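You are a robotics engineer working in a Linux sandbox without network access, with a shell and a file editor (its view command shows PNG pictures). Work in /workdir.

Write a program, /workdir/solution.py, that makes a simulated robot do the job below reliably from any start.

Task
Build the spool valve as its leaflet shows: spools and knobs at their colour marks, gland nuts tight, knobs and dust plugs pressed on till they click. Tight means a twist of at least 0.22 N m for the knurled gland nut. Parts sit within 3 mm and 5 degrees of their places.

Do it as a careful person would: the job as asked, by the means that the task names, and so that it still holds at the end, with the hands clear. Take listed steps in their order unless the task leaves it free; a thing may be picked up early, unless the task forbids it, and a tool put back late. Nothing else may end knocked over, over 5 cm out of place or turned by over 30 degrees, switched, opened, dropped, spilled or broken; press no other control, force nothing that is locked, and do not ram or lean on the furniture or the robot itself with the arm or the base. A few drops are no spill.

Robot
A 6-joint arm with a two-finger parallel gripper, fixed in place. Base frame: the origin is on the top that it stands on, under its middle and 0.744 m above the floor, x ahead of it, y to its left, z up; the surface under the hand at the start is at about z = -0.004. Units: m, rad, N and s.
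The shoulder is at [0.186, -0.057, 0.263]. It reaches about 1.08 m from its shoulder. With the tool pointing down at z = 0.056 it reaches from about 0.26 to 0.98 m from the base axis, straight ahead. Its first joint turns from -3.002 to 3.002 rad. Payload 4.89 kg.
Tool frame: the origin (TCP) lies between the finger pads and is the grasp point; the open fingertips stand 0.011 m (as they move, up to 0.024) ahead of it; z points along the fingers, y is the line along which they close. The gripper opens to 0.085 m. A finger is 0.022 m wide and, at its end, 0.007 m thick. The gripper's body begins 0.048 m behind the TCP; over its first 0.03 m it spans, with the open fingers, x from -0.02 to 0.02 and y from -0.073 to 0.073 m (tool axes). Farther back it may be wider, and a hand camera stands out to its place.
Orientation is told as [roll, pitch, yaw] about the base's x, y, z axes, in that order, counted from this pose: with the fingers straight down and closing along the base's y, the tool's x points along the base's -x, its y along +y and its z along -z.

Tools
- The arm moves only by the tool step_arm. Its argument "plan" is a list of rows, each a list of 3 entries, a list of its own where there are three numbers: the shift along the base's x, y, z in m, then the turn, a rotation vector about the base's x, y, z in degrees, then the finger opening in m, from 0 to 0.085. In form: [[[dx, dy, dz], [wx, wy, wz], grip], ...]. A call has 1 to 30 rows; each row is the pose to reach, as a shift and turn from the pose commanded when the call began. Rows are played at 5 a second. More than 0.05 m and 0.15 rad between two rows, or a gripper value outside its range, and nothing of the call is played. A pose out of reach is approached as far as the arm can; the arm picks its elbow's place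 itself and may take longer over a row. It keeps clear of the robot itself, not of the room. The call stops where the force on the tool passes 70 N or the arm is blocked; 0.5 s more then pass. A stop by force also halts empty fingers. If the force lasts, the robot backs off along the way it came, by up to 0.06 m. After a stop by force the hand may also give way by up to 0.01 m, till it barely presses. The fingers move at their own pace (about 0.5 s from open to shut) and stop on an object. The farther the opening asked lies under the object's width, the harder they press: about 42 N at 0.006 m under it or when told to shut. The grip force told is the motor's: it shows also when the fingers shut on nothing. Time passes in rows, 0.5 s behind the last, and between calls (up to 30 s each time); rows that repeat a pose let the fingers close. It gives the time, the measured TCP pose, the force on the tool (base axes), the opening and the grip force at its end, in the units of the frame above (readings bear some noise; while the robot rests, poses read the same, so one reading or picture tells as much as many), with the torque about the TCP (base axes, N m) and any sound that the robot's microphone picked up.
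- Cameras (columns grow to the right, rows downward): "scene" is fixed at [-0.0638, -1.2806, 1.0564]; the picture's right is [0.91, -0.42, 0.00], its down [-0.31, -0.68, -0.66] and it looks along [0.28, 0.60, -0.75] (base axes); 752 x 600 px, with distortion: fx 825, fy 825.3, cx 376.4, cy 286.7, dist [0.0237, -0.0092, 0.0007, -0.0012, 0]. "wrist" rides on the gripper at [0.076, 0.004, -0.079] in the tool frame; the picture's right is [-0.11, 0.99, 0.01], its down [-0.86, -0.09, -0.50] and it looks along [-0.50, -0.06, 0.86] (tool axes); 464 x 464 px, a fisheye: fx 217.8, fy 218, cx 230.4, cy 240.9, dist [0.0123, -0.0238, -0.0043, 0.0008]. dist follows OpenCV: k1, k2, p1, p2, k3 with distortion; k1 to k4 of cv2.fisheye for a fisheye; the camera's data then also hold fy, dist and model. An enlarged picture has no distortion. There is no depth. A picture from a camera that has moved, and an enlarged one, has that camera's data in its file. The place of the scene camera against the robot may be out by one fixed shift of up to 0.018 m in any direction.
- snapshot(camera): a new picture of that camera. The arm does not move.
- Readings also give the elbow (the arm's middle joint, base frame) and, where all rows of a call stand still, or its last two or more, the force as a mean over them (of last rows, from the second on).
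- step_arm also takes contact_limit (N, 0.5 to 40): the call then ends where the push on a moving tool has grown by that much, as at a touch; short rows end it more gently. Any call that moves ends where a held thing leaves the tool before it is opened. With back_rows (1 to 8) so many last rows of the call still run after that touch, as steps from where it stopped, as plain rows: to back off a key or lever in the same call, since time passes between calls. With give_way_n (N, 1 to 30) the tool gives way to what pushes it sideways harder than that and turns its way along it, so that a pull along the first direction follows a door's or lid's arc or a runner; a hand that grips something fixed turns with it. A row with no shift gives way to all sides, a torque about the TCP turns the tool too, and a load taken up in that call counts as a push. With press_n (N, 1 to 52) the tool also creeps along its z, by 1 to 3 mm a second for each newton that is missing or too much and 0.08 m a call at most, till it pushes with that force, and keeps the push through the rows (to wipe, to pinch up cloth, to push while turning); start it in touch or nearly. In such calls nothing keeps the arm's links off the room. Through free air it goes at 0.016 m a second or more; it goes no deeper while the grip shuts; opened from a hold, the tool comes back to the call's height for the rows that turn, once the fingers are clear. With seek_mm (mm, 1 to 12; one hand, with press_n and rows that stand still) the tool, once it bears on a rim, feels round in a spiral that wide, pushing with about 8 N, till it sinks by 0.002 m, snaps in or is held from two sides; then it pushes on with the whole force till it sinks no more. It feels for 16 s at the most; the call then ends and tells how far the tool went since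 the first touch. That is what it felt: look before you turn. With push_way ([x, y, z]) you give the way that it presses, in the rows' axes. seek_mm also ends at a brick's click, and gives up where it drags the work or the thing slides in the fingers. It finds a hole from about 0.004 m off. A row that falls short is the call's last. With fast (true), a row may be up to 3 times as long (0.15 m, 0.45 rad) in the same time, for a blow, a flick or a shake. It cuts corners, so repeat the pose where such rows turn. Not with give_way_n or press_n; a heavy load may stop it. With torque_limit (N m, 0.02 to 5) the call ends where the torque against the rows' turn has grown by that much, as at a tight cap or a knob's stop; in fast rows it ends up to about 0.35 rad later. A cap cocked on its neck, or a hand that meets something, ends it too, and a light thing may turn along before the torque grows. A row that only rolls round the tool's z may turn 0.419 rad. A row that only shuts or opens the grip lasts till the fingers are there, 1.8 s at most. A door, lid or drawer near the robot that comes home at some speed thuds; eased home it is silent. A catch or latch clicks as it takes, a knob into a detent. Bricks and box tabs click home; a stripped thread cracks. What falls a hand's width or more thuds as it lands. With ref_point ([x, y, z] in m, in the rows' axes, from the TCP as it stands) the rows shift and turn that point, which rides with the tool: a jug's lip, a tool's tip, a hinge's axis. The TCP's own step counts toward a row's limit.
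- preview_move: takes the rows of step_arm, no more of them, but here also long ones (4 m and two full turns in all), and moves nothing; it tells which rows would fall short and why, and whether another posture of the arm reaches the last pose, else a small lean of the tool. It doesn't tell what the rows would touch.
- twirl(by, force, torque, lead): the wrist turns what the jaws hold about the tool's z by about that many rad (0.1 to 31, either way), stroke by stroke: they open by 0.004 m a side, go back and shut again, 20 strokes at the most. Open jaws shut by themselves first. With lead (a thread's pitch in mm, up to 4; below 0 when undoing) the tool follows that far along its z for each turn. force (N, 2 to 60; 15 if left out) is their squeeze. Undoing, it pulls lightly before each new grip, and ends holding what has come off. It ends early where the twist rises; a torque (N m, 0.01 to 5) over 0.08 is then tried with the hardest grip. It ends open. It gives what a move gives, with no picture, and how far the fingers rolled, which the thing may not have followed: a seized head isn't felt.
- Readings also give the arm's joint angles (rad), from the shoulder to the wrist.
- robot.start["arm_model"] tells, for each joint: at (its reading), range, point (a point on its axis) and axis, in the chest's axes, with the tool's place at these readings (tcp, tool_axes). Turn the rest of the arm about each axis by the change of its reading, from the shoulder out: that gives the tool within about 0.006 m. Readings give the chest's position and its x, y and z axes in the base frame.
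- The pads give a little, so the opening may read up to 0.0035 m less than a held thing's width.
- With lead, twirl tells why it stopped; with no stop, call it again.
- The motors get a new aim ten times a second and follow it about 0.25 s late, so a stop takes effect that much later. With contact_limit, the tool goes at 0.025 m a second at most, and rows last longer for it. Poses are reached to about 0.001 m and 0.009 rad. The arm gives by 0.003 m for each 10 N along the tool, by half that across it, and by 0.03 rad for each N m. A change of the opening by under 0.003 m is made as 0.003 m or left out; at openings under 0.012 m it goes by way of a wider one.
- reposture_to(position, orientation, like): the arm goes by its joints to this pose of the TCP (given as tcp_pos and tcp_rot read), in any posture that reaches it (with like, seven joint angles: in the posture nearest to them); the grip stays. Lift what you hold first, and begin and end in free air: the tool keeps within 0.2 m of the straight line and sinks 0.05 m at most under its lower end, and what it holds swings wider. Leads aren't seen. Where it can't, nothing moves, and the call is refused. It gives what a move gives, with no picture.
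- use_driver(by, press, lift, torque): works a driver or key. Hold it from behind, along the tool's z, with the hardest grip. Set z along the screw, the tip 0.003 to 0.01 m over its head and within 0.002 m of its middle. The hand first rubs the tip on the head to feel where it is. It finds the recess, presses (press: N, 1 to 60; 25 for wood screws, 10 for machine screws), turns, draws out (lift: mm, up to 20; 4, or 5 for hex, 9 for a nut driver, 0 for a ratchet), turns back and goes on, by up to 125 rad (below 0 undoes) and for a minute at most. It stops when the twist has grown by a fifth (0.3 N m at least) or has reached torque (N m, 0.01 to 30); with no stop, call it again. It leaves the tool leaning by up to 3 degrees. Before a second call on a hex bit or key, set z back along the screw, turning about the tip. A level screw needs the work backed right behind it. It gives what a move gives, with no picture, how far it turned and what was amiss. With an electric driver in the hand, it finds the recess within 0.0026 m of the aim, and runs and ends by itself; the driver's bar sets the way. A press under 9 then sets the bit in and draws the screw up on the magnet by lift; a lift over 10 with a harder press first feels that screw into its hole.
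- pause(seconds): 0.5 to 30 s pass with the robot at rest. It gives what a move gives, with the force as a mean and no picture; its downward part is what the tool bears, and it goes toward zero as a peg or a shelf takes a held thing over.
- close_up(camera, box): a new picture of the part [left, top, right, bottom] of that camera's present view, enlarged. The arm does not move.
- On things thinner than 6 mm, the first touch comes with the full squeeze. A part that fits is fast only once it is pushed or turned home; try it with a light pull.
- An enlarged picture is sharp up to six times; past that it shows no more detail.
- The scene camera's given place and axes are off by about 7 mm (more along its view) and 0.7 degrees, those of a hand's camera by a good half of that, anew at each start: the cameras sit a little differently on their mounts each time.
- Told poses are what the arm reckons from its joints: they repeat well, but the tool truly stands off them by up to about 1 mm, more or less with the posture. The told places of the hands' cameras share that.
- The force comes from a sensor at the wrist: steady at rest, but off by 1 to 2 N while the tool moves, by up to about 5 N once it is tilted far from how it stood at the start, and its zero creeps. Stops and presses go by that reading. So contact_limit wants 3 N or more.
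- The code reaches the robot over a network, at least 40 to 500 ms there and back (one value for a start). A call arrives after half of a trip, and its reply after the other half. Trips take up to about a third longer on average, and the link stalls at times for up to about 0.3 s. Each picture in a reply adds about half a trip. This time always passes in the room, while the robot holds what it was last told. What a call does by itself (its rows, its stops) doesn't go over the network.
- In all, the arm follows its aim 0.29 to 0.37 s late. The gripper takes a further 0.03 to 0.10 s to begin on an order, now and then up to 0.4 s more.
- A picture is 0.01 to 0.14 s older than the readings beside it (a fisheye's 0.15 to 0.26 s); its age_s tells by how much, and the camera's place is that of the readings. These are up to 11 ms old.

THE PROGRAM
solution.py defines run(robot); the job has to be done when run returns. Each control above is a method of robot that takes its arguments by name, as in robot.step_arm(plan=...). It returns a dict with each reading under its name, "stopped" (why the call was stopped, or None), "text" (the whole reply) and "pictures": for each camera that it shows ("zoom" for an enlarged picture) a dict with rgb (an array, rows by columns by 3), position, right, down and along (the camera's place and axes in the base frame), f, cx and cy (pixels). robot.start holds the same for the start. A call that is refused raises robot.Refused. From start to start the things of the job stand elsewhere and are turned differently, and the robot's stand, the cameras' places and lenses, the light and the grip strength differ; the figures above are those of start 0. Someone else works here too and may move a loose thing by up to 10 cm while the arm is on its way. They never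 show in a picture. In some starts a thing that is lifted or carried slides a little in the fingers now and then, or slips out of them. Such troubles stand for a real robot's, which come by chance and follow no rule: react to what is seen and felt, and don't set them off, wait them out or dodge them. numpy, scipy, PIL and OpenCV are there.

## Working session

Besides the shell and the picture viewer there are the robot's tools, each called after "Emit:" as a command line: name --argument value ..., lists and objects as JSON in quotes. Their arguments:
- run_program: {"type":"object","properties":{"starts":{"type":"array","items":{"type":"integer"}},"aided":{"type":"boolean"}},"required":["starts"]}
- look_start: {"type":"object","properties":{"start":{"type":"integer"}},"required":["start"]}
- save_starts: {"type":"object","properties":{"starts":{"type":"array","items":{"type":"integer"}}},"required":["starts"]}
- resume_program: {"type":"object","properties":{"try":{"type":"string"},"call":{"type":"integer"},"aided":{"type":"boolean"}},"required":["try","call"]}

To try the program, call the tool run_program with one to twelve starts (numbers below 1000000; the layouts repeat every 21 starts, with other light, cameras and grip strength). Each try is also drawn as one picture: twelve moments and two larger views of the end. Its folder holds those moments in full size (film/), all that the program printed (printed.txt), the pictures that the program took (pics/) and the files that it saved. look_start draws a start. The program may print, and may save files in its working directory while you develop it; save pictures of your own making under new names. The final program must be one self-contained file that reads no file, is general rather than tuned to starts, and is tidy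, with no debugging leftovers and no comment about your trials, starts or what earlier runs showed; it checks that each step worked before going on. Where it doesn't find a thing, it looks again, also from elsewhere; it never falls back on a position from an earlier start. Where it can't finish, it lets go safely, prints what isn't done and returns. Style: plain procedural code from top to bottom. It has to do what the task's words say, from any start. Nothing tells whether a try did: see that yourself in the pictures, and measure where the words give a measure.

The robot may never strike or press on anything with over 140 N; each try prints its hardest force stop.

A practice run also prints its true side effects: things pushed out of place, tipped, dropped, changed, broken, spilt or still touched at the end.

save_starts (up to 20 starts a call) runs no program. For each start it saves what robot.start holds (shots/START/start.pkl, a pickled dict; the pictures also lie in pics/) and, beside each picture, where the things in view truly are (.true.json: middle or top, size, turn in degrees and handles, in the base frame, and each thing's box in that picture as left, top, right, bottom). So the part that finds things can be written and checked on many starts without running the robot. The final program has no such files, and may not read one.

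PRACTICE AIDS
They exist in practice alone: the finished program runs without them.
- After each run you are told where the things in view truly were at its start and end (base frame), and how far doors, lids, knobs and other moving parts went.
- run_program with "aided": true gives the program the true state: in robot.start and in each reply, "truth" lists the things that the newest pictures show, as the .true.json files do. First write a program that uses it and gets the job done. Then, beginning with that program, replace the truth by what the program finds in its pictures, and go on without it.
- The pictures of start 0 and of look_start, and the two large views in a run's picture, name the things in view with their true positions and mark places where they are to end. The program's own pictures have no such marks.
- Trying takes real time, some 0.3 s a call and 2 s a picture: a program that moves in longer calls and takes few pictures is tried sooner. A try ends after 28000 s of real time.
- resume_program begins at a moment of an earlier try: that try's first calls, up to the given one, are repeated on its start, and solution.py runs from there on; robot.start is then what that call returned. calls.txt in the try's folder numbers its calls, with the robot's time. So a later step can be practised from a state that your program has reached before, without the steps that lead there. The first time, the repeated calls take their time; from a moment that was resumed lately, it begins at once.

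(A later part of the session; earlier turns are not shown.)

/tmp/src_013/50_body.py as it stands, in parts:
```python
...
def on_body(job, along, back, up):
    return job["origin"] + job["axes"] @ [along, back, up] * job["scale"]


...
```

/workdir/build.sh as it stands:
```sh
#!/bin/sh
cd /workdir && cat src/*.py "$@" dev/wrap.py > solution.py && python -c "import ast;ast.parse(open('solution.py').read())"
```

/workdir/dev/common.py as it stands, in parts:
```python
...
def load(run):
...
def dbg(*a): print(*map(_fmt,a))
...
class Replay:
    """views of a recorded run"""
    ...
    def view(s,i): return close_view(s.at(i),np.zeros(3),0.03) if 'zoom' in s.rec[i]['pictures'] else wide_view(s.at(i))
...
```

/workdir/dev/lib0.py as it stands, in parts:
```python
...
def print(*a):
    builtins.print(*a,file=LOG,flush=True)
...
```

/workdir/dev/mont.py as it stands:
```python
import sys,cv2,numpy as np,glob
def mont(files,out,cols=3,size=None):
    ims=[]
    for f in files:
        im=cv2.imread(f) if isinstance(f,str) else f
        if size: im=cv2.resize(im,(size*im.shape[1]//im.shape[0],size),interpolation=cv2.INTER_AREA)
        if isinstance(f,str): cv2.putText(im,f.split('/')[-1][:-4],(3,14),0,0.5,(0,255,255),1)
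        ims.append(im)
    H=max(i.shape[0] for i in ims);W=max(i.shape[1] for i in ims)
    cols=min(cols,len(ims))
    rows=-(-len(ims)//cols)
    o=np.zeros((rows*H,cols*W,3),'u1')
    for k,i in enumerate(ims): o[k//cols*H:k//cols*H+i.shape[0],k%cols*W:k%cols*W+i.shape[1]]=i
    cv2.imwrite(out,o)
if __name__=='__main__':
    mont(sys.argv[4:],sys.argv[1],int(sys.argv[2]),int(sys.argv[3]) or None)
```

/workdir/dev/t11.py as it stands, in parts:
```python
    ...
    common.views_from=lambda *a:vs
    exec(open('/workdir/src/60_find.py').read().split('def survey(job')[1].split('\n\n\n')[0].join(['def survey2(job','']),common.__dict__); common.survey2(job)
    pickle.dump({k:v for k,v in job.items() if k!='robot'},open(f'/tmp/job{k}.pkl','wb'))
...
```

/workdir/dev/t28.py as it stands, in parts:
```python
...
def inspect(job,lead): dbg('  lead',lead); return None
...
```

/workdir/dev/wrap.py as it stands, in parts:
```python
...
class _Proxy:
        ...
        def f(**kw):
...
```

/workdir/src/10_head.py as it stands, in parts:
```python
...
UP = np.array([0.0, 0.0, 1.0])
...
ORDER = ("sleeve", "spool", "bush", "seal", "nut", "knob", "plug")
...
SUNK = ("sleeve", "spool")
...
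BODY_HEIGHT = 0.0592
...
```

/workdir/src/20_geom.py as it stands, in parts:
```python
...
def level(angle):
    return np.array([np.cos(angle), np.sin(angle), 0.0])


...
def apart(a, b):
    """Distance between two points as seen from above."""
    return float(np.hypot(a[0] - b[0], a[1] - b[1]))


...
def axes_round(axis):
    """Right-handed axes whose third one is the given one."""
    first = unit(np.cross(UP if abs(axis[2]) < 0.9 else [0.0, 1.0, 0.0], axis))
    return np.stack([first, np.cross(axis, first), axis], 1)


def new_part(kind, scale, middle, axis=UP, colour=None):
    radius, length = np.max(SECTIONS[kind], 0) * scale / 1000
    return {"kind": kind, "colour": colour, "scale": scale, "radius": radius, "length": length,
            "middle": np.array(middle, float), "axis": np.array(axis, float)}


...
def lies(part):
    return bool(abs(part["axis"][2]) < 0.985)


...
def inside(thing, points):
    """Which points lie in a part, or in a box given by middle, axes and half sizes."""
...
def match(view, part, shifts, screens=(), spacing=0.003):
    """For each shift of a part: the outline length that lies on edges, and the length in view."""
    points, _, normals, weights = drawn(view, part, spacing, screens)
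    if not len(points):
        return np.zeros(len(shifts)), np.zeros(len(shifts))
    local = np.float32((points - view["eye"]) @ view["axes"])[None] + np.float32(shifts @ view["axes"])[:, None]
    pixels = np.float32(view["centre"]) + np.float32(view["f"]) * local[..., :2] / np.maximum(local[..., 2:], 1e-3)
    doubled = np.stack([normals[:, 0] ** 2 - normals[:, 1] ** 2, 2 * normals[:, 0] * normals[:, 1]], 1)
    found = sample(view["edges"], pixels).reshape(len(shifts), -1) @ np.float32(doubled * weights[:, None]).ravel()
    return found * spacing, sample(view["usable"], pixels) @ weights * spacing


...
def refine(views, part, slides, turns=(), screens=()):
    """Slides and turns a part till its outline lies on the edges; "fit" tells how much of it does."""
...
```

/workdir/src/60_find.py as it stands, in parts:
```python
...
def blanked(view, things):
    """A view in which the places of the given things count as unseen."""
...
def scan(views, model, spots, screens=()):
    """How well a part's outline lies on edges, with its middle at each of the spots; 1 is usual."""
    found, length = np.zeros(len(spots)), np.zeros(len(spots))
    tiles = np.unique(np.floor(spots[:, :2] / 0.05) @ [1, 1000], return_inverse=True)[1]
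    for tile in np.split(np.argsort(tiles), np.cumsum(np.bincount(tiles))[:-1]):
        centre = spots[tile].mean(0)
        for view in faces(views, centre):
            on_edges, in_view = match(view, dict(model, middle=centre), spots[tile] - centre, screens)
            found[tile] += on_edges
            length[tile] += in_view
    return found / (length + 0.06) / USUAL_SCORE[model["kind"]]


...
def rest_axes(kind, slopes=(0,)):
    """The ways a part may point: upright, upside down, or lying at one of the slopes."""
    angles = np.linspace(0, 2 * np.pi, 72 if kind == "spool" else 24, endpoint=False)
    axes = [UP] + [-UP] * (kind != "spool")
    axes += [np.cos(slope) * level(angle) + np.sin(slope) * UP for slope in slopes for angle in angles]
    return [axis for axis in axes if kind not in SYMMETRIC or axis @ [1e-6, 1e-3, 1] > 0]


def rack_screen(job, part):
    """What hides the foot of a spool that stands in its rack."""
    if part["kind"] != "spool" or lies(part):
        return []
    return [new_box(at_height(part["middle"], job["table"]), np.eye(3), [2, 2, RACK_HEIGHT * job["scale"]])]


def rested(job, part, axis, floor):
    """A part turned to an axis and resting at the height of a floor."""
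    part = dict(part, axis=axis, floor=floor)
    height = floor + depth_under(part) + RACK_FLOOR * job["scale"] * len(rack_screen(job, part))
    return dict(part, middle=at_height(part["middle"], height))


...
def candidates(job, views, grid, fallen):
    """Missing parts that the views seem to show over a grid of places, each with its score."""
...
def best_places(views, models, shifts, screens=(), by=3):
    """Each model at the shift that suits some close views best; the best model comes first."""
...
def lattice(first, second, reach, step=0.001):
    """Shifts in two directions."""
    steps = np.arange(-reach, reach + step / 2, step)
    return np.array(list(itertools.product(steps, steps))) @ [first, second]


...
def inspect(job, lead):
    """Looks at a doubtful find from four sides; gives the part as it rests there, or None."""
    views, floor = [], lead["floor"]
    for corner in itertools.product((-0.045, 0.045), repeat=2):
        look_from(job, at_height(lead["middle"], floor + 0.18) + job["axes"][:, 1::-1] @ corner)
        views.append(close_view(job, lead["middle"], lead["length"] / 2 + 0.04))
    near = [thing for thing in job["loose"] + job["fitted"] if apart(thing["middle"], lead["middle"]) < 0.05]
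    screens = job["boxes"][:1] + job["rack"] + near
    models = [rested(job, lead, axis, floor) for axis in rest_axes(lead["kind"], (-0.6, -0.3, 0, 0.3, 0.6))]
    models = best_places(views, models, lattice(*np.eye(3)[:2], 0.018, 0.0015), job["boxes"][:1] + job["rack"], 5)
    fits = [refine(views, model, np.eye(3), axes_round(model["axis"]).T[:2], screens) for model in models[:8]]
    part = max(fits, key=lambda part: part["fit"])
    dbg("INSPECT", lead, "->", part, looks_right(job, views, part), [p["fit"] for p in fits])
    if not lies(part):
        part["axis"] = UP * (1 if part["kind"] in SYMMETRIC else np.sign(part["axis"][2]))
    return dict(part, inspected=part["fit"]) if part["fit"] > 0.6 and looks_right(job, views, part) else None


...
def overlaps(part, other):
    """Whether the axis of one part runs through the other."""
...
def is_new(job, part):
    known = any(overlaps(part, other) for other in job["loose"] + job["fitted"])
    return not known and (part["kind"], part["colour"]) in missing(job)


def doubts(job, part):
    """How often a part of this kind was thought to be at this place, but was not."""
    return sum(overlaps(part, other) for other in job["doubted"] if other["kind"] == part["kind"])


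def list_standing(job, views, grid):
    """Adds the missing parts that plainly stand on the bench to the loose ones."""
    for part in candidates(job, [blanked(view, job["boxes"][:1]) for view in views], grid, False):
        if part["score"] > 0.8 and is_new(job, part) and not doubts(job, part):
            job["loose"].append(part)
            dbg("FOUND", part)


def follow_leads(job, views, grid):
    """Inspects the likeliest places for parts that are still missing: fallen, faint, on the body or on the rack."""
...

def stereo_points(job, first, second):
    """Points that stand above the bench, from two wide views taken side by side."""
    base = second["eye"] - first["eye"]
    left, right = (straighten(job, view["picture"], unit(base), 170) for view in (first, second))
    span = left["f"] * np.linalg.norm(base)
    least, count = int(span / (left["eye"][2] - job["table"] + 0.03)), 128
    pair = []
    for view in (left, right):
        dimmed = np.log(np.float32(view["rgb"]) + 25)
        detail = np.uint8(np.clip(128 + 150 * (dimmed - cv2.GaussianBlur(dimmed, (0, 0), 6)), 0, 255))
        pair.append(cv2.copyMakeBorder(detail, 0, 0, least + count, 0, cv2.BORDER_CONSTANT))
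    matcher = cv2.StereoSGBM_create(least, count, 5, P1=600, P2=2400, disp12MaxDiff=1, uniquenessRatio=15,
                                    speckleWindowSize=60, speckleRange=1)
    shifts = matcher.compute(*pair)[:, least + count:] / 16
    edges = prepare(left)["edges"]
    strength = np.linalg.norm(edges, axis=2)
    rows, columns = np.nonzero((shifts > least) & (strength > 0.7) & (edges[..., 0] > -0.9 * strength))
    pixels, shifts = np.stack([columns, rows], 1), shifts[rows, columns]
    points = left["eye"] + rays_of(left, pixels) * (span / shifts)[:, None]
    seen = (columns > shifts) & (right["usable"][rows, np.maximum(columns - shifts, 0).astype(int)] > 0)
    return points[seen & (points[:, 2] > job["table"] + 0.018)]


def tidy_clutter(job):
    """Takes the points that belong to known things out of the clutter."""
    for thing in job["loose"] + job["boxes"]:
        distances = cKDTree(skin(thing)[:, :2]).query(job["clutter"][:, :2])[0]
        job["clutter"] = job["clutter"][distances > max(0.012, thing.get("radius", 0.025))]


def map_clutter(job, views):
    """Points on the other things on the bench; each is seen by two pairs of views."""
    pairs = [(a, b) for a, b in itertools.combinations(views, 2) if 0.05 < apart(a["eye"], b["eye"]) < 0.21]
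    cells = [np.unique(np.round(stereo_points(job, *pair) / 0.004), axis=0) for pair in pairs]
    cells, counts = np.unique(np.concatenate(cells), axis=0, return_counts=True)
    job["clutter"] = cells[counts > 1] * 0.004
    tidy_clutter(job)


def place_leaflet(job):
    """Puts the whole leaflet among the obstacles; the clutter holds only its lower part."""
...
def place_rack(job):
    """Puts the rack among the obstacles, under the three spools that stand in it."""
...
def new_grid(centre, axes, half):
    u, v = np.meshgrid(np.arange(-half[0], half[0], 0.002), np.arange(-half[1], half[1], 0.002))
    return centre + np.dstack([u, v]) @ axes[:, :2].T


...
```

```bash
cd /workdir && cat src/80_fit.py src/90_run.py dev/drop.py dev/t28.py dev/wrap.py
```

```text
# ---------------------------------------------------------------- fitting a part

def list_seats(job):
    """All places that take a part, in the leaflet's order."""
    for kind in ORDER:
        for hole, colour in zip(job["ports" if kind == "plug" else "necks"], job["colours"]):
            entry, inside_at, home = (top_of(hole) + UP * depth * job["scale"] / 1000 for depth in DEPTHS[kind])
            name = f"{kind} in port {'PT'[job['colours'].index(colour)]}" if kind == "plug" else f"{kind} at {colour}"
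            job["seats"].append({"kind": kind, "colour": colour if kind in ("spool", "knob") else None, "name": name,
                                 "mouth": top_of(hole), "entry": entry, "inside": inside_at, "home": home,
                                 "surveys": 0, "done": False})


def part_at(job, seat):
    part = new_part(seat["kind"], job["scale"], seat["home"], colour=seat["colour"])
    return dict(part, middle=top_of(part))


def height_over_home(job, seat):
    """Looks at a seat; tells how far its part stands over home, or None if none is seen there."""
    part, bore = part_at(job, seat), new_part("bore", job["scale"], seat["mouth"] - UP * NECK_RISE * job["scale"])
    screens = [other for other in job["fitted"] if apart(other["middle"], seat["home"]) < 0.01]
    screens.append(job["boxes"][0] if seat["kind"] == "plug" else dict(bore, middle=foot_of(bore)))
    lifts = np.arange(-0.002, seat["entry"][2] - seat["home"][2] + 0.003, 0.001)
    models = [dict(part, middle=part["middle"] + UP * lift) for lift in lifts]
    for swing in (0, 0.6):
        pose = (seat["mouth"] + 0.065 * UP, tool_axes(job["front"] + swing))
        travel(job, *raised(job, pose, 0.05, np.concatenate([surroundings(job), skin(part)])), grip=0.05, rest=4)
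        view = close_view(job, at_height(part["middle"], max(top_of(part)[2] - 0.01, seat["mouth"][2])), 0.042)
        seen = best_places([view], models, np.zeros((1, 3)), screens)[0]
        seen = refine([view], seen, [UP, job["axes"][:, 0]], (), screens)
        dbg("SEATED", seat["name"], ((seen["middle"] - part["middle"]) @ job["axes"] * 1000).round(2), seen["fit"], seen["score"],
            tint(paint_of(job, [view], seen)), looks_right(job, [view], seen))
        if seen["fit"] > 0.55 and looks_right(job, [view], seen):
            return seen["middle"][2] - part["middle"][2]
    return None


def foot_height(job):
    return foot_of(in_base(job["held"], tool_pose(job)))[2]


def insert(job, seat):
    """Lowers the held part into or onto its seat, with small shifts if it catches; tells whether it went in."""
    heading = seat_heading(job, job["held"], seat, 0.2)
    if heading is None or travel(job, *setting_pose(job["held"], heading, seat["entry"] + 0.012 * UP), rest=4):
        return False
    nudges = [np.zeros(3)] * 2 + [reach * level(2.4 * k) for k, reach in enumerate(np.linspace(0.0007, 0.002, 10))]
    for nudge in nudges:
        if not check_hold(job):
            return False
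        move(job, *setting_pose(job["held"], heading, seat["entry"] + nudge + 0.004 * UP), rest=1)
        lowest = release_pose(job["held"], heading, seat)[0][2]
        feel_down(job, lowest, 9, 0.002 if seat["kind"] in PRESSED else 0.003)
        dbg("INSERT", seat["name"], "foot over inside/home", (foot_height(job) - seat["inside"][2]) * 1000, (foot_height(job) - seat["home"][2]) * 1000,
            "off", ((foot_of(in_base(job["held"], tool_pose(job))) - seat["home"]) @ job["axes"] * 1000)[:2].round(2), job["now"]["ft_force"])
        if not holding(job) or foot_height(job) < seat["inside"][2]:
            return holding(job)
        move(job, *setting_pose(job["held"], heading, seat["entry"] + 0.012 * UP), rest=4)
    return False


def clicked(job):
    return any("snap" in sound or "click" in sound for sound in job["heard"])


def push_down(job, seat, height, force):
    """Presses with the fingertips on a part that stands at a height over home."""
    gap = {"bush": 0.014, "seal": 0.014, "nut": 0.018}.get(seat["kind"], 0.0)
    end = top_of(part_at(job, seat)) + UP * tip_reach(gap)
    end[2] = max(end[2], seat["mouth"][2] + tip_reach(gap))
    move(job, at_height(end, max(job["aim"][0][2], end[2] + height + 0.008)), tool_axes(job["front"]))
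    set_grip(job, gap)
    feel_down(job, end[2] - 0.002, 5)
    if force > 40:
        play(job, [job["aim"]] * 15, press_n=force)
        rise(job, 0.025)
    else:
        feel_down(job, end[2] - 0.003 - force * 0.00035, force, 0.001)
    rise(job, 0.02 + seat["entry"][2] - seat["home"][2])


def tighten(job, seat, height):
    """Screws a nut down from a height over home; tells whether the twist asked for was reached."""
    nut = part_at(job, seat)
    nut.update(middle=nut["middle"] + UP * height, width=2 * nut["radius"])
    pose = grasp_pose(nut, tool_axes(job["front"]), *np.array(HOLDS["nut"][0][:2]) * job["scale"] / 1000)
    move(job, at_height(pose[0], job["aim"][0][2]), pose[1], grip=nut["width"] + 0.009)
    feel_down(job, pose[0][2], 8, 0.005)
    for _ in range(2):
        reply = take_reply(job, job["robot"].twirl(by=31, force=15, torque=NUT_TORQUE, lead=NUT_PITCH))
        if reply["stopped"]:
            break
    job["aim"], job["grip"] = tool_pose(job), min(reply["finger_gap"], 0.085)
    rise(job, 0.045)
    return "torque asked" in (reply["stopped"] or "")


def bring_home(job, seat, fast):
    """Checks a part on its seat by sight, and presses or turns it till it is home and fast; tells whether it is."""
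    for force in (38, 52, 52, None):
        height = height_over_home(job, seat)
        if height is None:
            look_round(job, seat["home"])
            if (seat["kind"], seat["colour"]) not in missing(job) or force != 38:
                return False
            height_over_home(job, seat)
            push_down(job, seat, seat["entry"][2] - seat["home"][2], 10)
        elif fast and height < 0.0025:
            return True
        elif force is None:
            raise Trouble(f"the {seat['name']} does not go home")
        elif seat["kind"] == "nut" and height < 0.009:
            dbg("HELP", seat["name"], height, fast)
            fast = tighten(job, seat, height)
        else:
            dbg("HELP", seat["name"], height, fast)
            push_down(job, seat, height, force if seat["kind"] in PRESSED else force / 2)
            fast = fast or (seat["kind"] in PRESSED and clicked(job))


def deliver(job, seat):
    """Takes the held part to its seat and fits it; tells whether that is done."""
    job["heard"], loose_fit = [], seat["kind"] not in ("nut", *PRESSED)
    if insert(job, seat):
        height = foot_height(job) - seat["home"][2]
        if seat["kind"] in PRESSED and not clicked(job):
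            feel_down(job, job["aim"][0][2] - height - 0.011, 26, 0.001)
        let_go(job, 0.04)
        return bring_home(job, seat, tighten(job, seat, height) if seat["kind"] == "nut" else loose_fit or clicked(job))
    if holding(job):
        put_aside(job)
        return False
    point = note_loss(job)
    if apart(point, seat["home"]) < 0.04 and height_over_home(job, seat) is not None:
        return bring_home(job, seat, loose_fit)
    look_round(job, point)
    return False


def note_loss(job):
    """Waits for a part that has slipped out to come to rest; tells about where it fell."""
    dbg("TROUBLE", job["now"]["stopped"], job["now"]["finger_gap"], job["heard"])
    point = in_base(job["held"], tool_pose(job))["middle"]
    job["held"] = None
    set_grip(job, job["now"]["finger_gap"] + 0.015)
    take_reply(job, job["robot"].pause(seconds=3))
    return point


def put_aside(job):
    """Sets down a held part that does not go in, so that it is looked at and taken anew."""
    dbg("TROUBLE put aside", job["held"])
    way = {"merit": 0, "part": None, "held": job["held"], "opening": job["held"]["width"] + 0.009}
    plan = staged_way(job, [way], [np.pi / 2] * (job["held"]["kind"] != "spool") + [0, np.pi / 2])
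    if not plan:
        raise Trouble(f"there is no room to set the {job['held']['kind']} down")
    if set_down(job, *plan["stage"]):
        job["doubted"].append(job["loose"][-1])
        look_round(job, plan["staged"]["middle"])
    elif not holding(job):
        look_round(job, note_loss(job))


def fetch(job, seat):
    """Takes a part for a seat, or makes one step towards that: a search, or setting it down better."""
    parts = [part for part in job["loose"] if (part["kind"], part["colour"]) == (seat["kind"], seat["colour"])]
    way = best_way(job, parts, seat) if parts else None
    if not way:
        if seat["surveys"] == 3:
            raise Trouble(f"the {seat['name']} " + ("cannot be taken from where it lies" if parts else "was not found"))
        dbg("TROUBLE no way", parts)
        job["doubted"] += parts
        survey(job, 0.06 * seat["surveys"])
        seat["surveys"] += 1
        return
    dbg("TAKE", seat["name"], way["part"], way["merit"], np.degrees([wrapped(bearing(way["pose"][1][:, 0]) - job["front"]),
        np.arcsin(way["pose"][1][2, 0])]).round(), way["opening"], way["held"]["middle"], way.get("stage"))
    if not approach(job, way):
        job["doubted"].append(way["part"])
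        look_round(job, way["part"]["middle"])
    elif room_for(job, way["pose"], way["opening"], surroundings(job, way["part"], False)) < 0.0002:
        dbg("REPLAN")
        return
    elif not take(job, way):
        dbg("TROUBLE take", job["now"]["finger_gap"])
        job["failed"].append(way["pose"])
        job["doubted"].append(way["part"])
        look_round(job, way["part"]["middle"])
    elif "stage" in way and not set_down(job, *way["stage"]) and not holding(job):
        look_round(job, note_loss(job))


def fit_part(job, seat):
    """Fetches and fits one part, starting over after each mishap."""
    for _ in range(20):
        if not job["held"]:
            fetch(job, seat)
        if job["held"] and deliver(job, seat):
            job["fitted"].append(part_at(job, seat))
            seat["done"] = True
            return
    raise Trouble(f"the {seat['name']} could not be fitted")


# ---------------------------------------------------------------- the job

def new_job(robot):
    job = {"robot": robot, "now": robot.start, "lens": robot.start["pictures"]["wrist"], "grip": 0.085, "held": None,
           "error": np.zeros(6), "table": 0.0, "clutter": np.zeros((0, 3)), "leaflet": np.zeros((0, 3))}
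    job.update({name: [] for name in ("heard", "loose", "fitted", "doubted", "failed", "boxes", "rack", "necks", "ports",
                                      "seats", "places", "backdrop")})
    job["aim"] = position, axes = tool_pose(job)
    wrist = as_view(job["lens"])
    job["mount"] = ((wrist["eye"] - position) @ axes, axes.T @ wrist["axes"])
    job["shoulder"] = np.add(robot.start["chest position"], robot.start["arm_model"]["point"][0])
    column = [job["shoulder"] + 0.08 * level(k / 3) + z * UP for k in range(19) for z in np.arange(-0.2, 0.1, 0.02)]
    job["own"] = np.concatenate([skin(new_box(np.zeros(3), np.eye(3), BASE_BLOCK)), column])
    job["own"] = job["own"][job["own"][:, 2] > -0.01]
    return job


def withdraw(job):
    """Lowers anything that is still held onto a free place, lets go and lifts the hand clear."""
    if holding(job):
        place = free_places(job, surroundings(job))[0]
        travel(job, place + 0.13 * UP, tool_axes(bearing(job["shoulder"] - place)))
        feel_down(job, job["table"] + 0.026, 4)
        let_go(job, 0.05)
    rise(job, max(0.02, job["table"] + 0.25 - job["aim"][0][2]))


def run(robot):
    job = new_job(robot)
    _JOB.append(job)
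    try:
        measure_body(job)
        dbg("CAL", job["error"], job["origin"], job["scale"], job["table"])
        measure_seats(job)
        list_seats(job)
        survey(job)
        for seat in job["seats"]:
            fit_part(job, seat)
        print("The valve is built.")
    except (Trouble, robot.Refused) as trouble:
        undone = [seat["name"] for seat in job["seats"] if not seat["done"]]
        print(f"Stopped, because {trouble}. Not done: {', '.join(undone) or 'the whole valve'}.")
    withdraw(job)


# ======== practice harness: lets parts fall on purpose ========
_DROP={'rng':None,'todo':False}
_play=play
def play(job,poses,grip=None,**o):
    if _DROP['todo'] and job['held'] and not o and len(poses)>8:
        _DROP['todo']=False; rng=_DROP['rng']
        k=int(rng.integers(2,min(len(poses)-3,12)))
        position,axes=job['aim']
        plan=[[(p-position).tolist(),np.degrees(turn_between(axes,a)).tolist(),0 if i<k else job['held']['width']+0.012] for i,(p,a) in enumerate(poses[:k+3])]
        take_reply(job,job['robot'].step_arm(plan=plan)); job['aim']=tool_pose(job)
        _play(job,[job['aim']]*3,0)
        dbg('DROP',job['held']['kind'],k,job['now']['finger_gap'])
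        return 'harness'
    return _play(job,poses,grip,**o)
_fit0=fit_part
def fit_part(job,seat):
    if _DROP['rng'] is None: _DROP['rng']=np.random.default_rng(int(job['lens']['rgb'].sum()))
    if any(not s['done'] and 'tried' in s and apart(s['home'],seat['home'])<0.01 for s in job['seats']): return
    seat['tried']=1
    _DROP['todo']=_DROP['rng'].random()<_P[seat['kind']]
    try: _fit0(job,seat)
    except Trouble as t:
        print('FAILED',t); dbg('FAILED',t); withdraw(job)
        if (seat['kind'],seat['colour']) in missing(job): job['fitted'].append(dict(part_at(job,seat),middle=np.array([5,5,0.])))
_P=dict(sleeve=.7,spool=.7,bush=.4,seal=.4,nut=.6,knob=.7,plug=.7)
exec(open('/workdir/dev/common.py').read())
_TRUTH=[]
def inspect(job,lead): dbg('  lead',lead); return None
for run,st,calls,pt in (('013_start0',78,None,None),('013_start7',104,(126,128,130,132),[0.4518,-0.0685,0]),('013_start8',None,(336,338,340,342),[0.6588,-0.3005,0])):
    R=Replay(run)
    job,_=pickle.load(open(R.d+'/state_78.pkl','rb'))
    job.update(failed=[],backdrop=[],leaflet=np.zeros((0,3)),places=[],rack=[])
    V=[R.view(i) for i in range(40,79,2)]
    wide_views=lambda *a:V
    _d=dbg; dbg=lambda *a: _d(*a) if a[0]!='FOUND' else None
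    t=time.time(); survey(job); print(run,len(job['loose']),missing(job),time.time()-t,len(job['leaflet']),len(job['rack']))
    if calls:
        job['fitted']=R.job['fitted']; kind='sleeve' if '7' in run else 'knob'
        job['loose']=[p for p in R.job['loose'] if p['kind']!=kind or p['colour']=='green']
        V=[R.view(i) for i in calls]; t=time.time(); look_round(job,np.array(pt)); print(time.time()-t)
    dbg=_d


# ======== practice wrapper ========
import pickle as _pk, time as _tm, traceback as _tb, os as _os, sys as _sys
_LOG=open('log.txt','w')
_N=[0]
def _fmt(x):
    if isinstance(x,np.ndarray): return str(np.round(x.astype(float),4).tolist())
    if isinstance(x,(float,np.floating)): return '%.4g'%x
    if isinstance(x,dict) and 'kind' in x: return '<%s %s %s ax%s %s>'%(x['kind'],x['colour'] or '',_fmt(x['middle']),np.round(x['axis'],3).tolist(),' '.join('%s=%s'%(k,_fmt(x[k])) for k in ('fit','score','hue','sat','paint') if k in x))
    if isinstance(x,(list,tuple)): return '['+', '.join(map(_fmt,x))+']'
    return str(x)
def dbg(*a):
    print('#%d'%_N[0],*map(_fmt,a),file=_LOG,flush=True)
class _Proxy:
    def __init__(s,robot): s._r=robot; s.Refused=robot.Refused; s.start=robot.start; s._rec=[s._strip(robot.start)]
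    def _strip(s,r): return {k:({c:{a:b for a,b in p.items() if a!='rgb'} for c,p in v.items()} if k=='pictures' else v) for k,v in r.items()}
    def __getattr__(s,name):
        def f(**kw):
            t=_tm.time(); r=getattr(s._r,name)(**kw); _N[0]+=1
            s._rec.append(dict(s._strip(r),_call=name,_kw=kw))
            st=[x.name for x in _tb.extract_stack()[:-1]]; st=[x for x in st[st.index('run')+2:] if x not in('play','close_picture')]
            if 'tcp_pos' in r:
                skip=('clock','tcp_','ft_force','wrist_t','finger_gap','grasp_f','joint','elbow','chest','mean force')
                ex=[l.replace("the force on the tool changed by as much as was asked; the commanded pose now lies on the row's line, as far along as the tool got",'CONTACT') for l in r['text'].split('\n') if not l.startswith(skip)]
                print('  %d'%_N[0],'/'.join(st[-3:]),{k:(len(v) if k=='plan' else v) for k,v in kw.items()},'t',r['clock'],r['tcp_pos'],r['tcp_rot'],'F',r.get('mean force',r['ft_force']),'Tz',r['wrist_torque'][2],'g',r['finger_gap'],r['grasp_force'],ex or '',file=_LOG,flush=True)
            else: print('  %d'%_N[0],'/'.join(st[-3:]),name,file=_LOG,flush=True)
            if 'truth' in r: _TRUTH[:]=r['truth']
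            return r
        return f
_TRUTH=[];_JOB=[]
_run=run
_fit_part=fit_part
def fit_part(job,seat):
    k=next(i for i,x in enumerate(job['seats']) if x is seat)
    _pk.dump(({a:b for a,b in job.items() if a not in('robot',)},k),open('state_%d.pkl'%_N[0],'wb')); dbg('STEP',k,seat['name'])
    return _fit_part(job,seat)
def resumed(robot,path):
    job,k=_pk.load(open(path,'rb')); job['robot']=robot; job['now']=robot.start; _JOB.append(job); _N[0]=int(path.split('_')[-1][:-4])
    return job,k
def run(robot):
    p=_Proxy(robot); t=_tm.time(); c=_tm.process_time()
    try: _run(p)
    except BaseException:
        dbg(_tb.format_exc()); raise
    finally:
        dbg('real',_tm.time()-t,'cpu',_tm.process_time()-c); _pk.dump(p._rec,open('rec.pkl','wb'))
        if _JOB: _pk.dump({k:v for k,v in _JOB[0].items() if k!='robot'},open('job.pkl','wb'))
```

```bash
cd /workdir && cat src/50_body.py dev/common.py; ls; ls runs 2>/dev/null | tail -30; ps aux | grep python | head
```

```text
# ---------------------------------------------------------------- the valve body

def colour_patches(view, z):
    """Coloured patches of a mark's size on a grey face at height z: middle, hue, the grey round them."""
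    rgb = cv2.GaussianBlur(view["rgb"].astype(np.float32), (0, 0), 0.7)
    light = rgb.min(2)
    pale = (light > np.percentile(light, 60)) & (rgb.max(2) < 250)
    white = np.median(rgb[pale] / light[pale, None], 0) if pale.any() else np.ones(3)
    count, labels, stats, _ = cv2.connectedComponentsWithStats(np.uint8(tint(rgb / white)[1] > 0.3), connectivity=4)
    patches = []
    for k in 1 + np.flatnonzero(stats[1:, 4] > 20):
        x, y, w, h = stats[k, :4]
        if min(x, y) < 6 or x + w > rgb.shape[1] - 6 or y + h > rgb.shape[0] - 6:
            continue
        window = np.s_[y - 6:y + h + 6, x - 6:x + w + 6]
        mask, colours = labels[window] == k, rgb[window]
        points = on_plane(view, np.dstack(np.mgrid[window][::-1]), z)
        sides = np.sqrt(12 * np.abs(np.linalg.eigvalsh(np.cov(points[mask][:, :2].T))))[::-1] / MARK_SIZE
        if sides.min() < 0.7 or sides.max() > 1.45:
            continue
        beyond = distance_transform_edt(~mask)
        colour, grey = np.median(colours[mask], 0), np.median(colours[(beyond > 2) & (beyond < 5)], 0)
        share = (colours - grey) @ (colour - grey) / max(np.sum((colour - grey) ** 2), 1)
        area = np.clip(2 * share - 0.5, 0, 1) * (beyond < 3) * ((points - view["eye"]) @ view["axes"][:, 2]) ** 3
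        if area.sum() > 0:
            patches.append({"middle": np.tensordot(area, points, 2) / area.sum(),
                            "hue": float(tint(colour / (grey + 1))[0]), "grey": grey})
    return patches


def find_marks(view, z):
    """The body's three colour marks, from left to right with the necks behind them; or None."""
    best, found = 0.75, None
    for trio in itertools.permutations(colour_patches(view, z), 3):
        left, middle, right = (patch["middle"] for patch in trio)
        scale = apart(left, right) / (2 * MARK_PITCH)
        if not 0.8 < scale < 1.2 or apart(middle, (left + right) / 2) > 0.004:
            continue
        colours, mismatch = name_colours([patch["hue"] for patch in trio])
        row = np.linspace(left, right, 5) + np.cross(UP, unit(right - left)) * NECK_BACK * scale + UP * NECK_RISE
        spots = sample(view["rgb"], project(view, row[:, None] + [0.008 * level(angle) for angle in range(6)]))
        shade = np.median(spots[::2]) / (np.median(spots[1::2], (1, 2)).min() + 1)
        if mismatch < 40 and shade < best:
            best, found = shade, [dict(patch, colour=colour) for patch, colour in zip(trio, colours)]
    return found


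def find_body(job):
    """The colour marks as the wrist camera sees them from high above."""
    scene, top = as_view(job["robot"].start["pictures"]["scene"]), job["table"] + BODY_HEIGHT
    marks = find_marks(scene, top)
    centre = on_plane(scene, scene["centre"], top)
    places = ([marks[1]["middle"]] if marks else []) + [centre] + [centre + 0.2 * level(angle) for angle in range(6)]
    for place in places:
        heading = bearing(job["shoulder"] - place)
        travel(job, *camera_over(job, at_height(place, job["table"] + 0.4), heading), grip=0.085)
        marks = find_marks(as_view(close_picture(job, place, 0.16)), top) or find_marks(wide_view(job), top)
        if marks:
            return marks
        marks = find_marks(as_view(job["robot"].snapshot(camera="scene")["pictures"]["scene"]), top)
        if marks and len(places) < 11:
            places.insert(next(k for k, other in enumerate(places) if other is place) + 1, marks[1]["middle"])
    raise Trouble("the valve body was not found")


def fit_camera(sightings, marks):
    """The wrist camera's mounting error and the marks' places that explain all sightings best."""
    def misses(x):
        seen = [project(as_view(picture, x[:6]), x[6:].reshape(3, 3)) - pixels for picture, pixels in sightings]
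        return np.r_[np.ravel(seen), x[:3] * 40, x[3:6] * 20]

    x = np.r_[np.zeros(6), np.ravel(marks)]
    for loss in ("soft_l1", "cauchy"):
        x = least_squares(misses, x, loss=loss, f_scale=0.6, x_scale=1e-3).x
    return x[:6], x[6:].reshape(3, 3), float(np.percentile(np.abs(misses(x)), 75))


def on_body(job, along, back, up):
    return job["origin"] + job["axes"] @ [along, back, up] * job["scale"]


def measure_body(job):
    """Places the body and calibrates the wrist camera on its marks; a touch settles the height."""
    found = find_body(job)
    colours, marks = [mark["colour"] for mark in found], np.array([mark["middle"] for mark in found])
    sightings, greys, votes = [], [], 0
    home = bearing(job["shoulder"] - marks[1]) - 0.25
    for swing, aside, height in CALIBRATION_VIEWS:
        axes = tool_axes(home + swing)
        travel(job, marks[1] + axes @ [-0.03, aside, -height], axes, rest=4)
        picture = close_picture(job, marks[1], 0.095)
        view = as_view(picture)
        found = find_marks(view, marks[1, 2])
        for way in (1, -1):
            if found and [mark["colour"] for mark in found[::way]] == colours:
                sightings.append((picture, project(view, np.array([mark["middle"] for mark in found[::way]]))))
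                greys += [mark["grey"] / mark["grey"].mean() for mark in found]
                votes += way
    job["error"], marks, miss = fit_camera(sightings, marks)
    if len(sightings) < 7 or miss > 1.5:
        raise Trouble("the wrist camera could not be calibrated on the colour marks")
    if votes < 0:
        colours, marks = colours[::-1], marks[::-1]
    along = level(bearing(marks[2] - marks[0]))
    job["colours"] = colours
    job.update(origin=marks.mean(0), axes=np.stack([along, np.cross(UP, along), UP], 1), white=np.median(greys, 0),
               scale=apart(marks[0], marks[2]) / (2 * MARK_PITCH), front=bearing(along) - np.pi / 2)
    spot = on_body(job, 0, -0.01, 0) + UP * tip_reach(0)
    travel(job, spot + UP * 0.025, tool_axes(job["front"]), grip=0)
    if not feel_down(job, spot[2] - 0.02, 4, 0.0016):
        raise Trouble("the top of the body was not felt")
    excess = tool_pose(job)[0][2] - spot[2]
    job["origin"] = job["origin"] + UP * excess
    job["error"][:3] -= job["mount"][1][2] * excess
    job["table"] = on_body(job, 0, 0, -BODY_HEIGHT)[2]
    job["boxes"] = [new_box(on_body(job, 0, 0.0167, -BODY_HEIGHT / 2), job["axes"],
                            np.array([0.1, 0.0475, BODY_HEIGHT / 2]) * job["scale"])]
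    for end, back in itertools.product((-0.108, 0.108), (-0.0118, 0.0452)):
        job["boxes"].append(new_box(on_body(job, end, back, 0.002 - BODY_HEIGHT), job["axes"], [0.008, 0.009, 0.002]))


def measure_seats(job):
    """Finds the mouths of the three necks and the two ports from close by."""
    necks = [on_body(job, k * MARK_PITCH, NECK_BACK, NECK_RISE) for k in (-1, 0, 1)]
    mouths = [("neck", point) for point in necks] + [("port", on_body(job, *port)) for port in PORTS]
    axes, views = tool_axes(job["front"]), []
    for along, back in ((-0.033, 0.03), (-0.033, 0.09), (0.033, 0.09), (0.033, 0.03)):
        travel(job, on_body(job, along, back, 0.045), axes, grip=0.085, rest=4)
        views.append(close_view(job, on_body(job, along, 0.02, 0), 0.058))
    for kind, point in mouths:
        hole = new_part(kind, job["scale"], point)
        hole["middle"] = foot_of(hole)
        seen = refine(views, refine(views, hole, np.eye(3)[:2]), np.eye(3))
        dbg("SEAT", kind, (seen["middle"] - hole["middle"]) @ job["axes"] * 1000, seen["fit"])
        if seen["fit"] > 0.5 and np.linalg.norm(seen["middle"] - hole["middle"]) < 0.003:
            hole = seen
        job[kind + "s"].append(hole)
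    job["fitted"] += job["necks"]
import glob,sys,pickle,json,time
sys.path.insert(0,'/workdir/dev')
for f in sorted(glob.glob('/workdir/src/*.py')): exec(compile(open(f).read(),f,'exec'))
from mont import mont
np.set_printoptions(precision=4,suppress=True,linewidth=170)
def overlay(view,parts,screens=(),k=1,spacing=0.001,crop=None):
    im=cv2.resize(view['rgb'][...,::-1],None,fx=k,fy=k,interpolation=cv2.INTER_CUBIC).copy()
    for p in parts:
        _,px,_,w=drawn(view,p,spacing,screens)
        for q,ww in zip(px,w):
            x,y=np.round((q+0.5)*k-0.5).astype(int)
            if 0<=x<im.shape[1] and 0<=y<im.shape[0]: im[y,x]=(255,0,255) if ww>0.5 else (255,255,0)
    if crop:
        c=((project(view,parts[0]['middle'])+0.5)*k).astype(int)
        im=cv2.getRectSubPix(im,(crop+1,crop+1),(float(c[0]),float(c[1])))
    return im
def load(run):
    d=glob.glob(f'/workdir/runs/{run}')[0]
    rec=pickle.load(open(d+'/rec.pkl','rb'))
    files=sorted(glob.glob(d+'/pics/*.png'),key=lambda f:int(f.split('/')[-1].split('_')[0]))
    files=[f for f in files if not f.split('/')[-1].startswith('000_')]
    rec[0].setdefault('_file',d+'/pics/000_scene.png')
    todo=[r for r in rec[1:] if r['pictures'] and '_file' not in r]
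    for r,f in zip(todo,files[-len(todo):]): r['_file']=f
    return d,rec
def pic(d,rec,i):
    name,p=next(iter(rec[i]['pictures'].items()))
    return dict(p,rgb=cv2.imread(rec[i]['_file'])[...,::-1].copy())
def old_survey(k,run='009'):
    pics,job=pickle.load(open('/workdir/runs/%s_start%s/survey.pkl'%(run,k),'rb'))
    return [prepare(straighten(job,dict(p,gap=0.0),level(0))) for p in pics],job
_w=open('/workdir/dev/wrap.py').read(); exec(_w[_w.index('def _fmt'):_w.index('def dbg')])
def dbg(*a): print(*map(_fmt,a))
import re,ast
class Replay:
    """views of a recorded run"""
    def __init__(s,run):
        s.d,s.rec=load(run); s.job=pickle.load(open(s.d+'/job.pkl','rb')); s.log=open(s.d+'/log.txt').read().splitlines()
    def now(s,i):
        while 'tcp_pos' not in s.rec[i]: i-=1
        return s.rec[i]
    def at(s,i):
        class R:
            def close_up(_,**k): return {'pictures':{'zoom':pic(s.d,s.rec,i)}}
            def snapshot(_,**k): return {'pictures':{'wrist':pic(s.d,s.rec,i)}}
        return dict(s.job,robot=R(),now=s.now(i))
    def view(s,i): return close_view(s.at(i),np.zeros(3),0.03) if 'zoom' in s.rec[i]['pictures'] else wide_view(s.at(i))
    def lines(s,tag): return [(int(l.split()[0][1:]),l) for l in s.log if l.startswith('#') and l.split()[1:2]==[tag]]
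    def part(s,l):
        m=re.search(r'<(\w+) (\w*) (\[.*?\]) ax(\[.*?\])',l); return new_part(m[1],s.job['scale'],ast.literal_eval(m[3]),unit(ast.literal_eval(m[4])),m[2] or None)
    def holds(s):
        H=s.lines('HELD')
        for i,l in s.lines('HOLD'):
            p=s.part([x for j,x in H if j<i][-1]); p['middle'][1]=0; p['axis']=unit(p['axis']*[1,0,1]); yield i,p
__pycache__
build.sh
dev
pics
runs
shots
solution.py
src
start0
v
008_start1
008_start8
009_start0
009_start1
009_start2
009_start3
009_start4
009_start5
009_start6
009_start7
009_start8
009_start9
010_start28
010_start29
010_start5
010_start6
011_start0
011_start1
011_start3
011_start6
012_start3
013_start0
013_start1
013_start2
013_start4
013_start5
013_start6
013_start7
013_start8
013_start9
agent     3691  0.0  0.0   4320  2632 ?        S    10:05   0:00 grep python
```

```bash
cd /workdir && cat > dev/t29.py <<'EOF'
exec(open('/workdir/dev/common.py').read())
_TRUTH=[]
for run in sys.argv[1:]:
    R=Replay(run)
    job,_=pickle.load(open(R.d+'/state_78.pkl','rb'))
    true=job['loose']; job['loose']=[]
    job.update(failed=[],backdrop=[],leaflet=np.zeros((0,3)),places=[],rack=[])
    V=[R.view(i) for i in range(40,79,2)]
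    grid = new_grid(on_body(job, 0.04, 0, -BODY_HEIGHT), job["axes"], (0.5, 0.26))
    t=time.time(); C=candidates(job,[blanked(view, job["boxes"][:1]) for view in V],grid,False)
    out=[]
    for kind in ORDER:
        T=[c['score'] for c in C if c['kind']==kind and any(p['kind']==kind and p['colour']==c['colour'] and apart(p['middle'],c['middle'])<0.005 for p in true)]
        F=[c['score'] for c in C if c['kind']==kind and not any(overlaps(c,p) for p in true)]
        out.append('%s %d %.2f|%.2f(%d)'%(kind[:3],len(T),min(T),max(F+[0]),sum(f>0.5 for f in F)))
    print(run[-2:],'%.0fs'%(time.time()-t),*out,flush=True)
EOF
(timeout 280 python3 dev/t29.py 013_start0 013_start1 013_start2 013_start4 013_start5 > /tmp/a.txt 2>&1 &  timeout 280 python3 dev/t29.py 013_start6 013_start7 013_start8 013_start9 > /tmp/b.txt 2>&1; wait); cat /tmp/a.txt /tmp/b.txt | cut -c1-200 | tail -20
```

```text
t0 29s sle 2 0.87|0.58(1) spo 3 0.79|0.48(0) bus 3 1.13|0.00(0) sea 3 1.09|0.00(0) nut 3 0.97|0.43(0) kno 3 0.88|0.00(0) plu 2 1.20|0.00(0)
t1 27s sle 3 0.99|0.60(1) spo 3 0.92|0.77(5) bus 3 1.16|0.00(0) sea 3 1.16|0.00(0) nut 3 1.19|0.50(0) kno 3 1.11|0.00(0) plu 2 1.28|0.58(1)
t2 28s sle 3 0.97|0.41(0) spo 3 0.71|0.43(0) bus 3 1.00|0.00(0) sea 3 1.08|0.00(0) nut 3 1.06|0.43(0) kno 3 0.94|0.00(0) plu 2 0.96|0.41(0)
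t4 27s sle 3 0.90|0.48(0) spo 3 1.01|0.65(3) bus 3 1.05|0.00(0) sea 3 1.14|0.00(0) nut 3 1.22|0.50(0) kno 3 1.09|0.00(0) plu 2 1.31|0.39(0)
t5 27s sle 3 1.18|0.00(0) spo 3 0.99|0.52(1) bus 3 1.01|0.00(0) sea 3 1.19|0.00(0) nut 3 1.19|0.57(2) kno 3 1.07|0.00(0) plu 2 1.28|0.00(0)
t6 27s sle 3 1.05|0.52(1) spo 3 0.92|0.73(10) bus 3 1.16|0.00(0) sea 3 1.12|0.00(0) nut 3 1.14|0.50(1) kno 3 1.06|0.00(0) plu 2 1.24|0.00(0)
t7 26s sle 3 0.98|0.40(0) spo 3 0.83|0.52(2) bus 3 0.96|0.00(0) sea 3 1.06|0.00(0) nut 3 0.96|0.36(0) kno 3 0.91|0.00(0) plu 2 1.00|0.00(0)
t8 28s sle 3 1.13|0.39(0) spo 3 0.88|0.65(12) bus 3 1.08|0.00(0) sea 3 1.18|0.00(0) nut 3 1.09|0.48(0) kno 3 1.02|0.00(0) plu 2 1.13|0.00(0)
t9 29s sle 3 0.96|0.46(0) spo 3 0.90|0.63(4) bus 3 1.15|0.00(0) sea 3 1.17|0.00(0) nut 3 1.15|0.49(0) kno 3 1.08|0.00(0) plu 2 1.25|0.50(0)
```

```bash
cd /workdir && python3 - <<'EOF'
import re
p='src/60_find.py'; s=open(p).read()
s=s.replace('''    tiles = np.unique(np.floor(spots[:, :2] / 0.05) @ [1, 1000], return_inverse=True)[1]
''','''    tiles = np.unique(np.floor(spots[:, :2] / (0.1 if lies(model) else 0.05)) @ [1, 1000], return_inverse=True)[1]
''')
s=s.replace('''    screens = job["boxes"][:1] + job["rack"] + near
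    models = [rested(job, lead, axis, floor) for axis in rest_axes(lead["kind"], (-0.6, -0.3, 0, 0.3, 0.6))]
    models = best_places(views, models, lattice(*np.eye(3)[:2], 0.018, 0.0015), job["boxes"][:1] + job["rack"], 5)
    fits = [refine(views, model, np.eye(3), axes_round(model["axis"]).T[:2], screens) for model in models[:8]]
''','''    screens = job["boxes"][:1] + (job["rack"] or rack_screen(job, lead))
    models = [rested(job, lead, axis, floor) for axis in rest_axes(lead["kind"], (-0.6, -0.3, 0, 0.3, 0.6))]
    models = best_places(views, models, lattice(*np.eye(3)[:2], 0.018, 0.0015), screens, 5)
    fits = [refine(views, model, np.eye(3), axes_round(model["axis"]).T[:2], screens + near) for model in models[:8]]
''')
a=s.index('def list_standing'); b=s.index('def stereo_points')
s=s[:a]+'''def try_leads(job, leads, least, sure=np.inf):
    """Adds the finds that hold true to the loose parts, the likeliest first; doubtful ones are inspected."""
    wrong = []
    for lead in sorted(leads, key=lambda lead: -lead["score"]):
        if len(wrong) < 5 and lead["score"] > least and is_new(job, lead) and not any(overlaps(lead, w) for w in wrong):
            part = lead if lead["score"] > sure else inspect(job, lead)
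            if part and is_new(job, part):
                job["loose"].append(part)
                dbg("FOUND", part)
            else:
                wrong.append(lead)
    job["doubted"] += wrong


def list_parts(job, views, grid):
    """Looks for the missing parts: first upright on the bench, then fallen, faint, on the body or on the rack."""
    leads = candidates(job, [blanked(view, job["boxes"][:1]) for view in views], grid, False)
    try_leads(job, [lead for lead in leads if not doubts(job, lead)], 0.8 if job["backdrop"] else 0.5, 0.8)
    place_rack(job)
    views = [blanked(view, job["loose"] + [part for part in job["fitted"] if part["kind"] not in SUNK]) for view in views]
    leads = candidates(job, [blanked(view, job["boxes"][:1]) for view in views], grid, True)
    for box in job["boxes"][:1] + job["rack"]:
        leads = [lead for lead in leads if rack_screen(job, lead) or not inside(box, lead["middle"])]
        leads += candidates(job, views, new_grid(box["middle"] + UP * box["half"][2], box["axes"], box["half"]), True)
    for lead in leads:
        before = scan(job["backdrop"], lead, lead["middle"] + lattice(*np.eye(3)[:2], 0.002), rack_screen(job, lead))
        lead["score"] -= 0.8 * max(before.max(), 0.25 * lies(lead)) + 0.1 * doubts(job, lead)
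    try_leads(job, leads, 0.15)
    place_rack(job)
    tidy_clutter(job)


'''+s[b:]
s=s.replace('''    list_standing(job, views, grid)
    map_clutter(job, views)
    place_leaflet(job)
    follow_leads(job, views, grid)
    place_rack(job)
''','''    map_clutter(job, views)
    place_leaflet(job)
    list_parts(job, views, grid)
''')
s=s.replace('''    list_standing(job, views, grid)
    follow_leads(job, views, grid)
    place_rack(job)
''','''    list_parts(job, views, grid)
''')
s=s.replace('''    job["clutter"] = cells[counts > 1] * 0.004
    tidy_clutter(job)
''','''    job["clutter"] = cells[counts > 1] * 0.004
''')
open(p,'w').write(s)
EOF
sed -i 's/time.time()-t,len/time.time()-t,len/; s/^for run,st,calls,pt in (/for run,st,calls,pt in (/' dev/t28.py; timeout 500 python3 -u dev/t28.py 2>&1 | cut -c1-200 | tail -40
```

```text
  lead <spool green [0.4781, -0.2354, 0.0516] ax[0.0, 0.0, 1.0] score=0.789>
  lead <sleeve  [0.1961, -0.3881, 0.021] ax[0.0, 0.0, 1.0] score=0.5805>
  lead <spool green [0.4781, -0.2354, 0.0516] ax[0.0, 0.0, 1.0] score=0.6974>
  lead <sleeve  [0.1961, -0.3881, 0.021] ax[0.0, 0.0, 1.0] score=0.4805>
  lead <sleeve  [0.4317, -0.3498, 0.0085] ax[-0.966, 0.259, 0.0] score=0.4696>
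  lead <sleeve  [0.4173, -0.5222, 0.0808] ax[0.0, 0.0, 1.0] score=0.4586>
  lead <sleeve  [0.4073, -0.4066, 0.0808] ax[0.0, 0.0, 1.0] score=0.4396>
013_start0 18 [('sleeve', None), ('spool', 'green')] 460.7703013420105 1410 0
013_start7 20 [] 34.77749419212341 1500 1
```

```bash
cd /workdir && cat > dev/t30.py <<'EOF'
exec(open('/workdir/dev/common.py').read())
import cProfile,pstats
R=Replay('013_start0')
job,_=pickle.load(open(R.d+'/state_78.pkl','rb'))
job.update(failed=[],backdrop=[],leaflet=np.zeros((0,3)),places=[],rack=[])
V=[R.view(i) for i in range(40,79,2)]
grid = new_grid(on_body(job, 0.04, 0, -BODY_HEIGHT), job["axes"], (0.5, 0.26))
model=rested(job,new_part('spool',1,grid[0,0]),level(0.3),grid[0,0,2])
cProfile.run("scan(V,model,grid.reshape(-1,3)+model['middle']-grid[0,0])",'/tmp/prof')
pstats.Stats('/tmp/prof').sort_stats('tottime').print_stats(8)
EOF
timeout 200 python3 dev/t30.py 2>&1 | cut -c1-160 | tail -18
```

```text
Mon Jan  4 10:17:22 2027    /tmp/prof

         733680 function calls in 5.156 seconds

   Ordered by: internal time
   List reduced from 129 to 8 due to restriction <8>

   ncalls  tottime  percall  cumtime  percall filename:lineno(function)
      449    3.086    0.007    5.074    0.011 /workdir/src/20_geom.py:200(match)
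      898    0.909    0.001    0.909    0.001 {remap}
      449    0.311    0.001    1.014    0.002 /workdir/src/20_geom.py:107(outline)
      449    0.068    0.000    0.117    0.000 /workdir/src/20_geom.py:87(inside)
        1    0.067    0.067    5.155    5.155 /workdir/src/60_find.py:19(scan)
     8152    0.056    0.000    0.056    0.000 {method 'reduce' of 'numpy.ufunc' objects}
```

```bash
cd /workdir && python3 - <<'EOF'
p='src/20_geom.py'; s=open(p).read()
a=s.index('    local = np.float32((points - view["eye"])'); b=s.index('    doubled = ')
s=s[:a]+'''    lens = view["axes"] @ [[view["f"], 0, 0], [0, view["f"], 0], [*view["centre"], 1]]
    x, y, z = map(np.add.outer, np.float32(shifts @ lens).T, np.float32((points - view["eye"]) @ lens).T)
    pixels = cv2.merge([x / np.maximum(z, 1e-3), y / np.maximum(z, 1e-3)])
'''+s[b:]
open(p,'w').write(s)
EOF
timeout 200 python3 dev/t30.py 2>&1 | cut -c1-160 | tail -12 | head -6
python3 - <<'EOF'
p='/workdir/dev/t28.py'; s=open(p).read()
s=s.replace("('013_start0',78,None,None),","")
open(p,'w').write(s)
EOF
timeout 500 python3 -u dev/t28.py 2>&1 | cut -c1-200 | tail -40
```

```text
   ncalls  tottime  percall  cumtime  percall filename:lineno(function)
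      898    0.873    0.001    0.873    0.001 {remap}
      449    0.516    0.001    2.398    0.005 /workdir/src/20_geom.py:200(match)
      449    0.288    0.001    0.927    0.002 /workdir/src/20_geom.py:107(outline)
013_start7 20 [] 22.787248373031616 1500 1
  lead <sleeve  [0.412, -0.1079, 0.0031] ax[0.259, 0.966, 0.0] score=0.742>
  lead <knob green [0.3696, -0.0993, 0.0042] ax[0.0, 0.0, 1.0] score=0.5825>
  lead <sleeve  [0.4496, 0.0626, 0.0306] ax[-0.707, 0.707, 0.0] score=0.4057>
  lead <sleeve  [0.5641, -0.1506, 0.0624] ax[0.707, 0.707, 0.0] score=0.3881>
  lead <sleeve  [0.4728, 0.0124, 0.0624] ax[-0.707, 0.707, 0.0] score=0.3705>
TRUTH [] missing [[sleeve, None], [knob, green]]
11.225595712661743
013_start8 20 [] 23.95246195793152 1500 1
  lead <knob yellow [0.6343, -0.4145, 0.0039] ax[-0.707, 0.707, 0.0] score=0.7027>
TRUTH [] missing [[knob, yellow]]
6.60087251663208
```

```bash
cd /workdir && ./build.sh dev/drop.py && python3 -c "import solution" && cat > dev/names.py <<'EOF'
import ast,sys,builtins,symtable
src=open(sys.argv[1]).read()
top=symtable.symtable(src,'s','exec')
G={s.get_name() for s in top.get_symbols() if s.is_assigned() or s.is_imported() or s.is_namespace()}
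used=set()
def walk(t):
    for s in t.get_symbols():
        if s.is_global() and s.is_referenced():
            used.add(s.get_name())
            if s.get_name() not in G and not hasattr(builtins,s.get_name()): print('undefined',s.get_name(),'in',t.get_name())
    if t.get_type()=='function':
        inner=set()
        def free(c):
            for s in c.get_symbols():
                if s.is_free(): inner.add(s.get_name())
            for d in c.get_children(): free(d)
        for c in t.get_children(): free(c)
        for s in t.get_symbols():
            if s.is_local() and not s.is_referenced() and s.get_name() not in inner and s.get_name() not in('_','.0'): print('unused local',s.get_name(),'in',t.get_name())
    for c in t.get_children(): walk(c)
walk(top)
print('unused globals',G-used)
print('long lines',[i+1 for i,l in enumerate(src.splitlines()) if len(l)>120][:60])
EOF
cat src/*.py > /tmp/all.py; python3 dev/names.py /tmp/all.py | grep -v dbg; rm -f log.txt
```

```text
unused local ring in skin
unused local but in surroundings
unused local margin in hand_at
unused local position in hand_at
unused local axes in hand_at
unused local count in colour_patches
unused local point in faces
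unused local angles in rest_axes
unused local screens in best_places
unused local by in best_places
unused local near in inspect
undefined _TRUTH in look_round
unused local upright in best_way
unused local points in approach
unused local spot in approach
undefined _JOB in run
unused globals {'run', 'BORE_DEPTH'}
long lines [602, 955, 1173, 1229, 1246, 1311, 1324, 1344, 1381, 1404, 1405, 1526, 1560]
```

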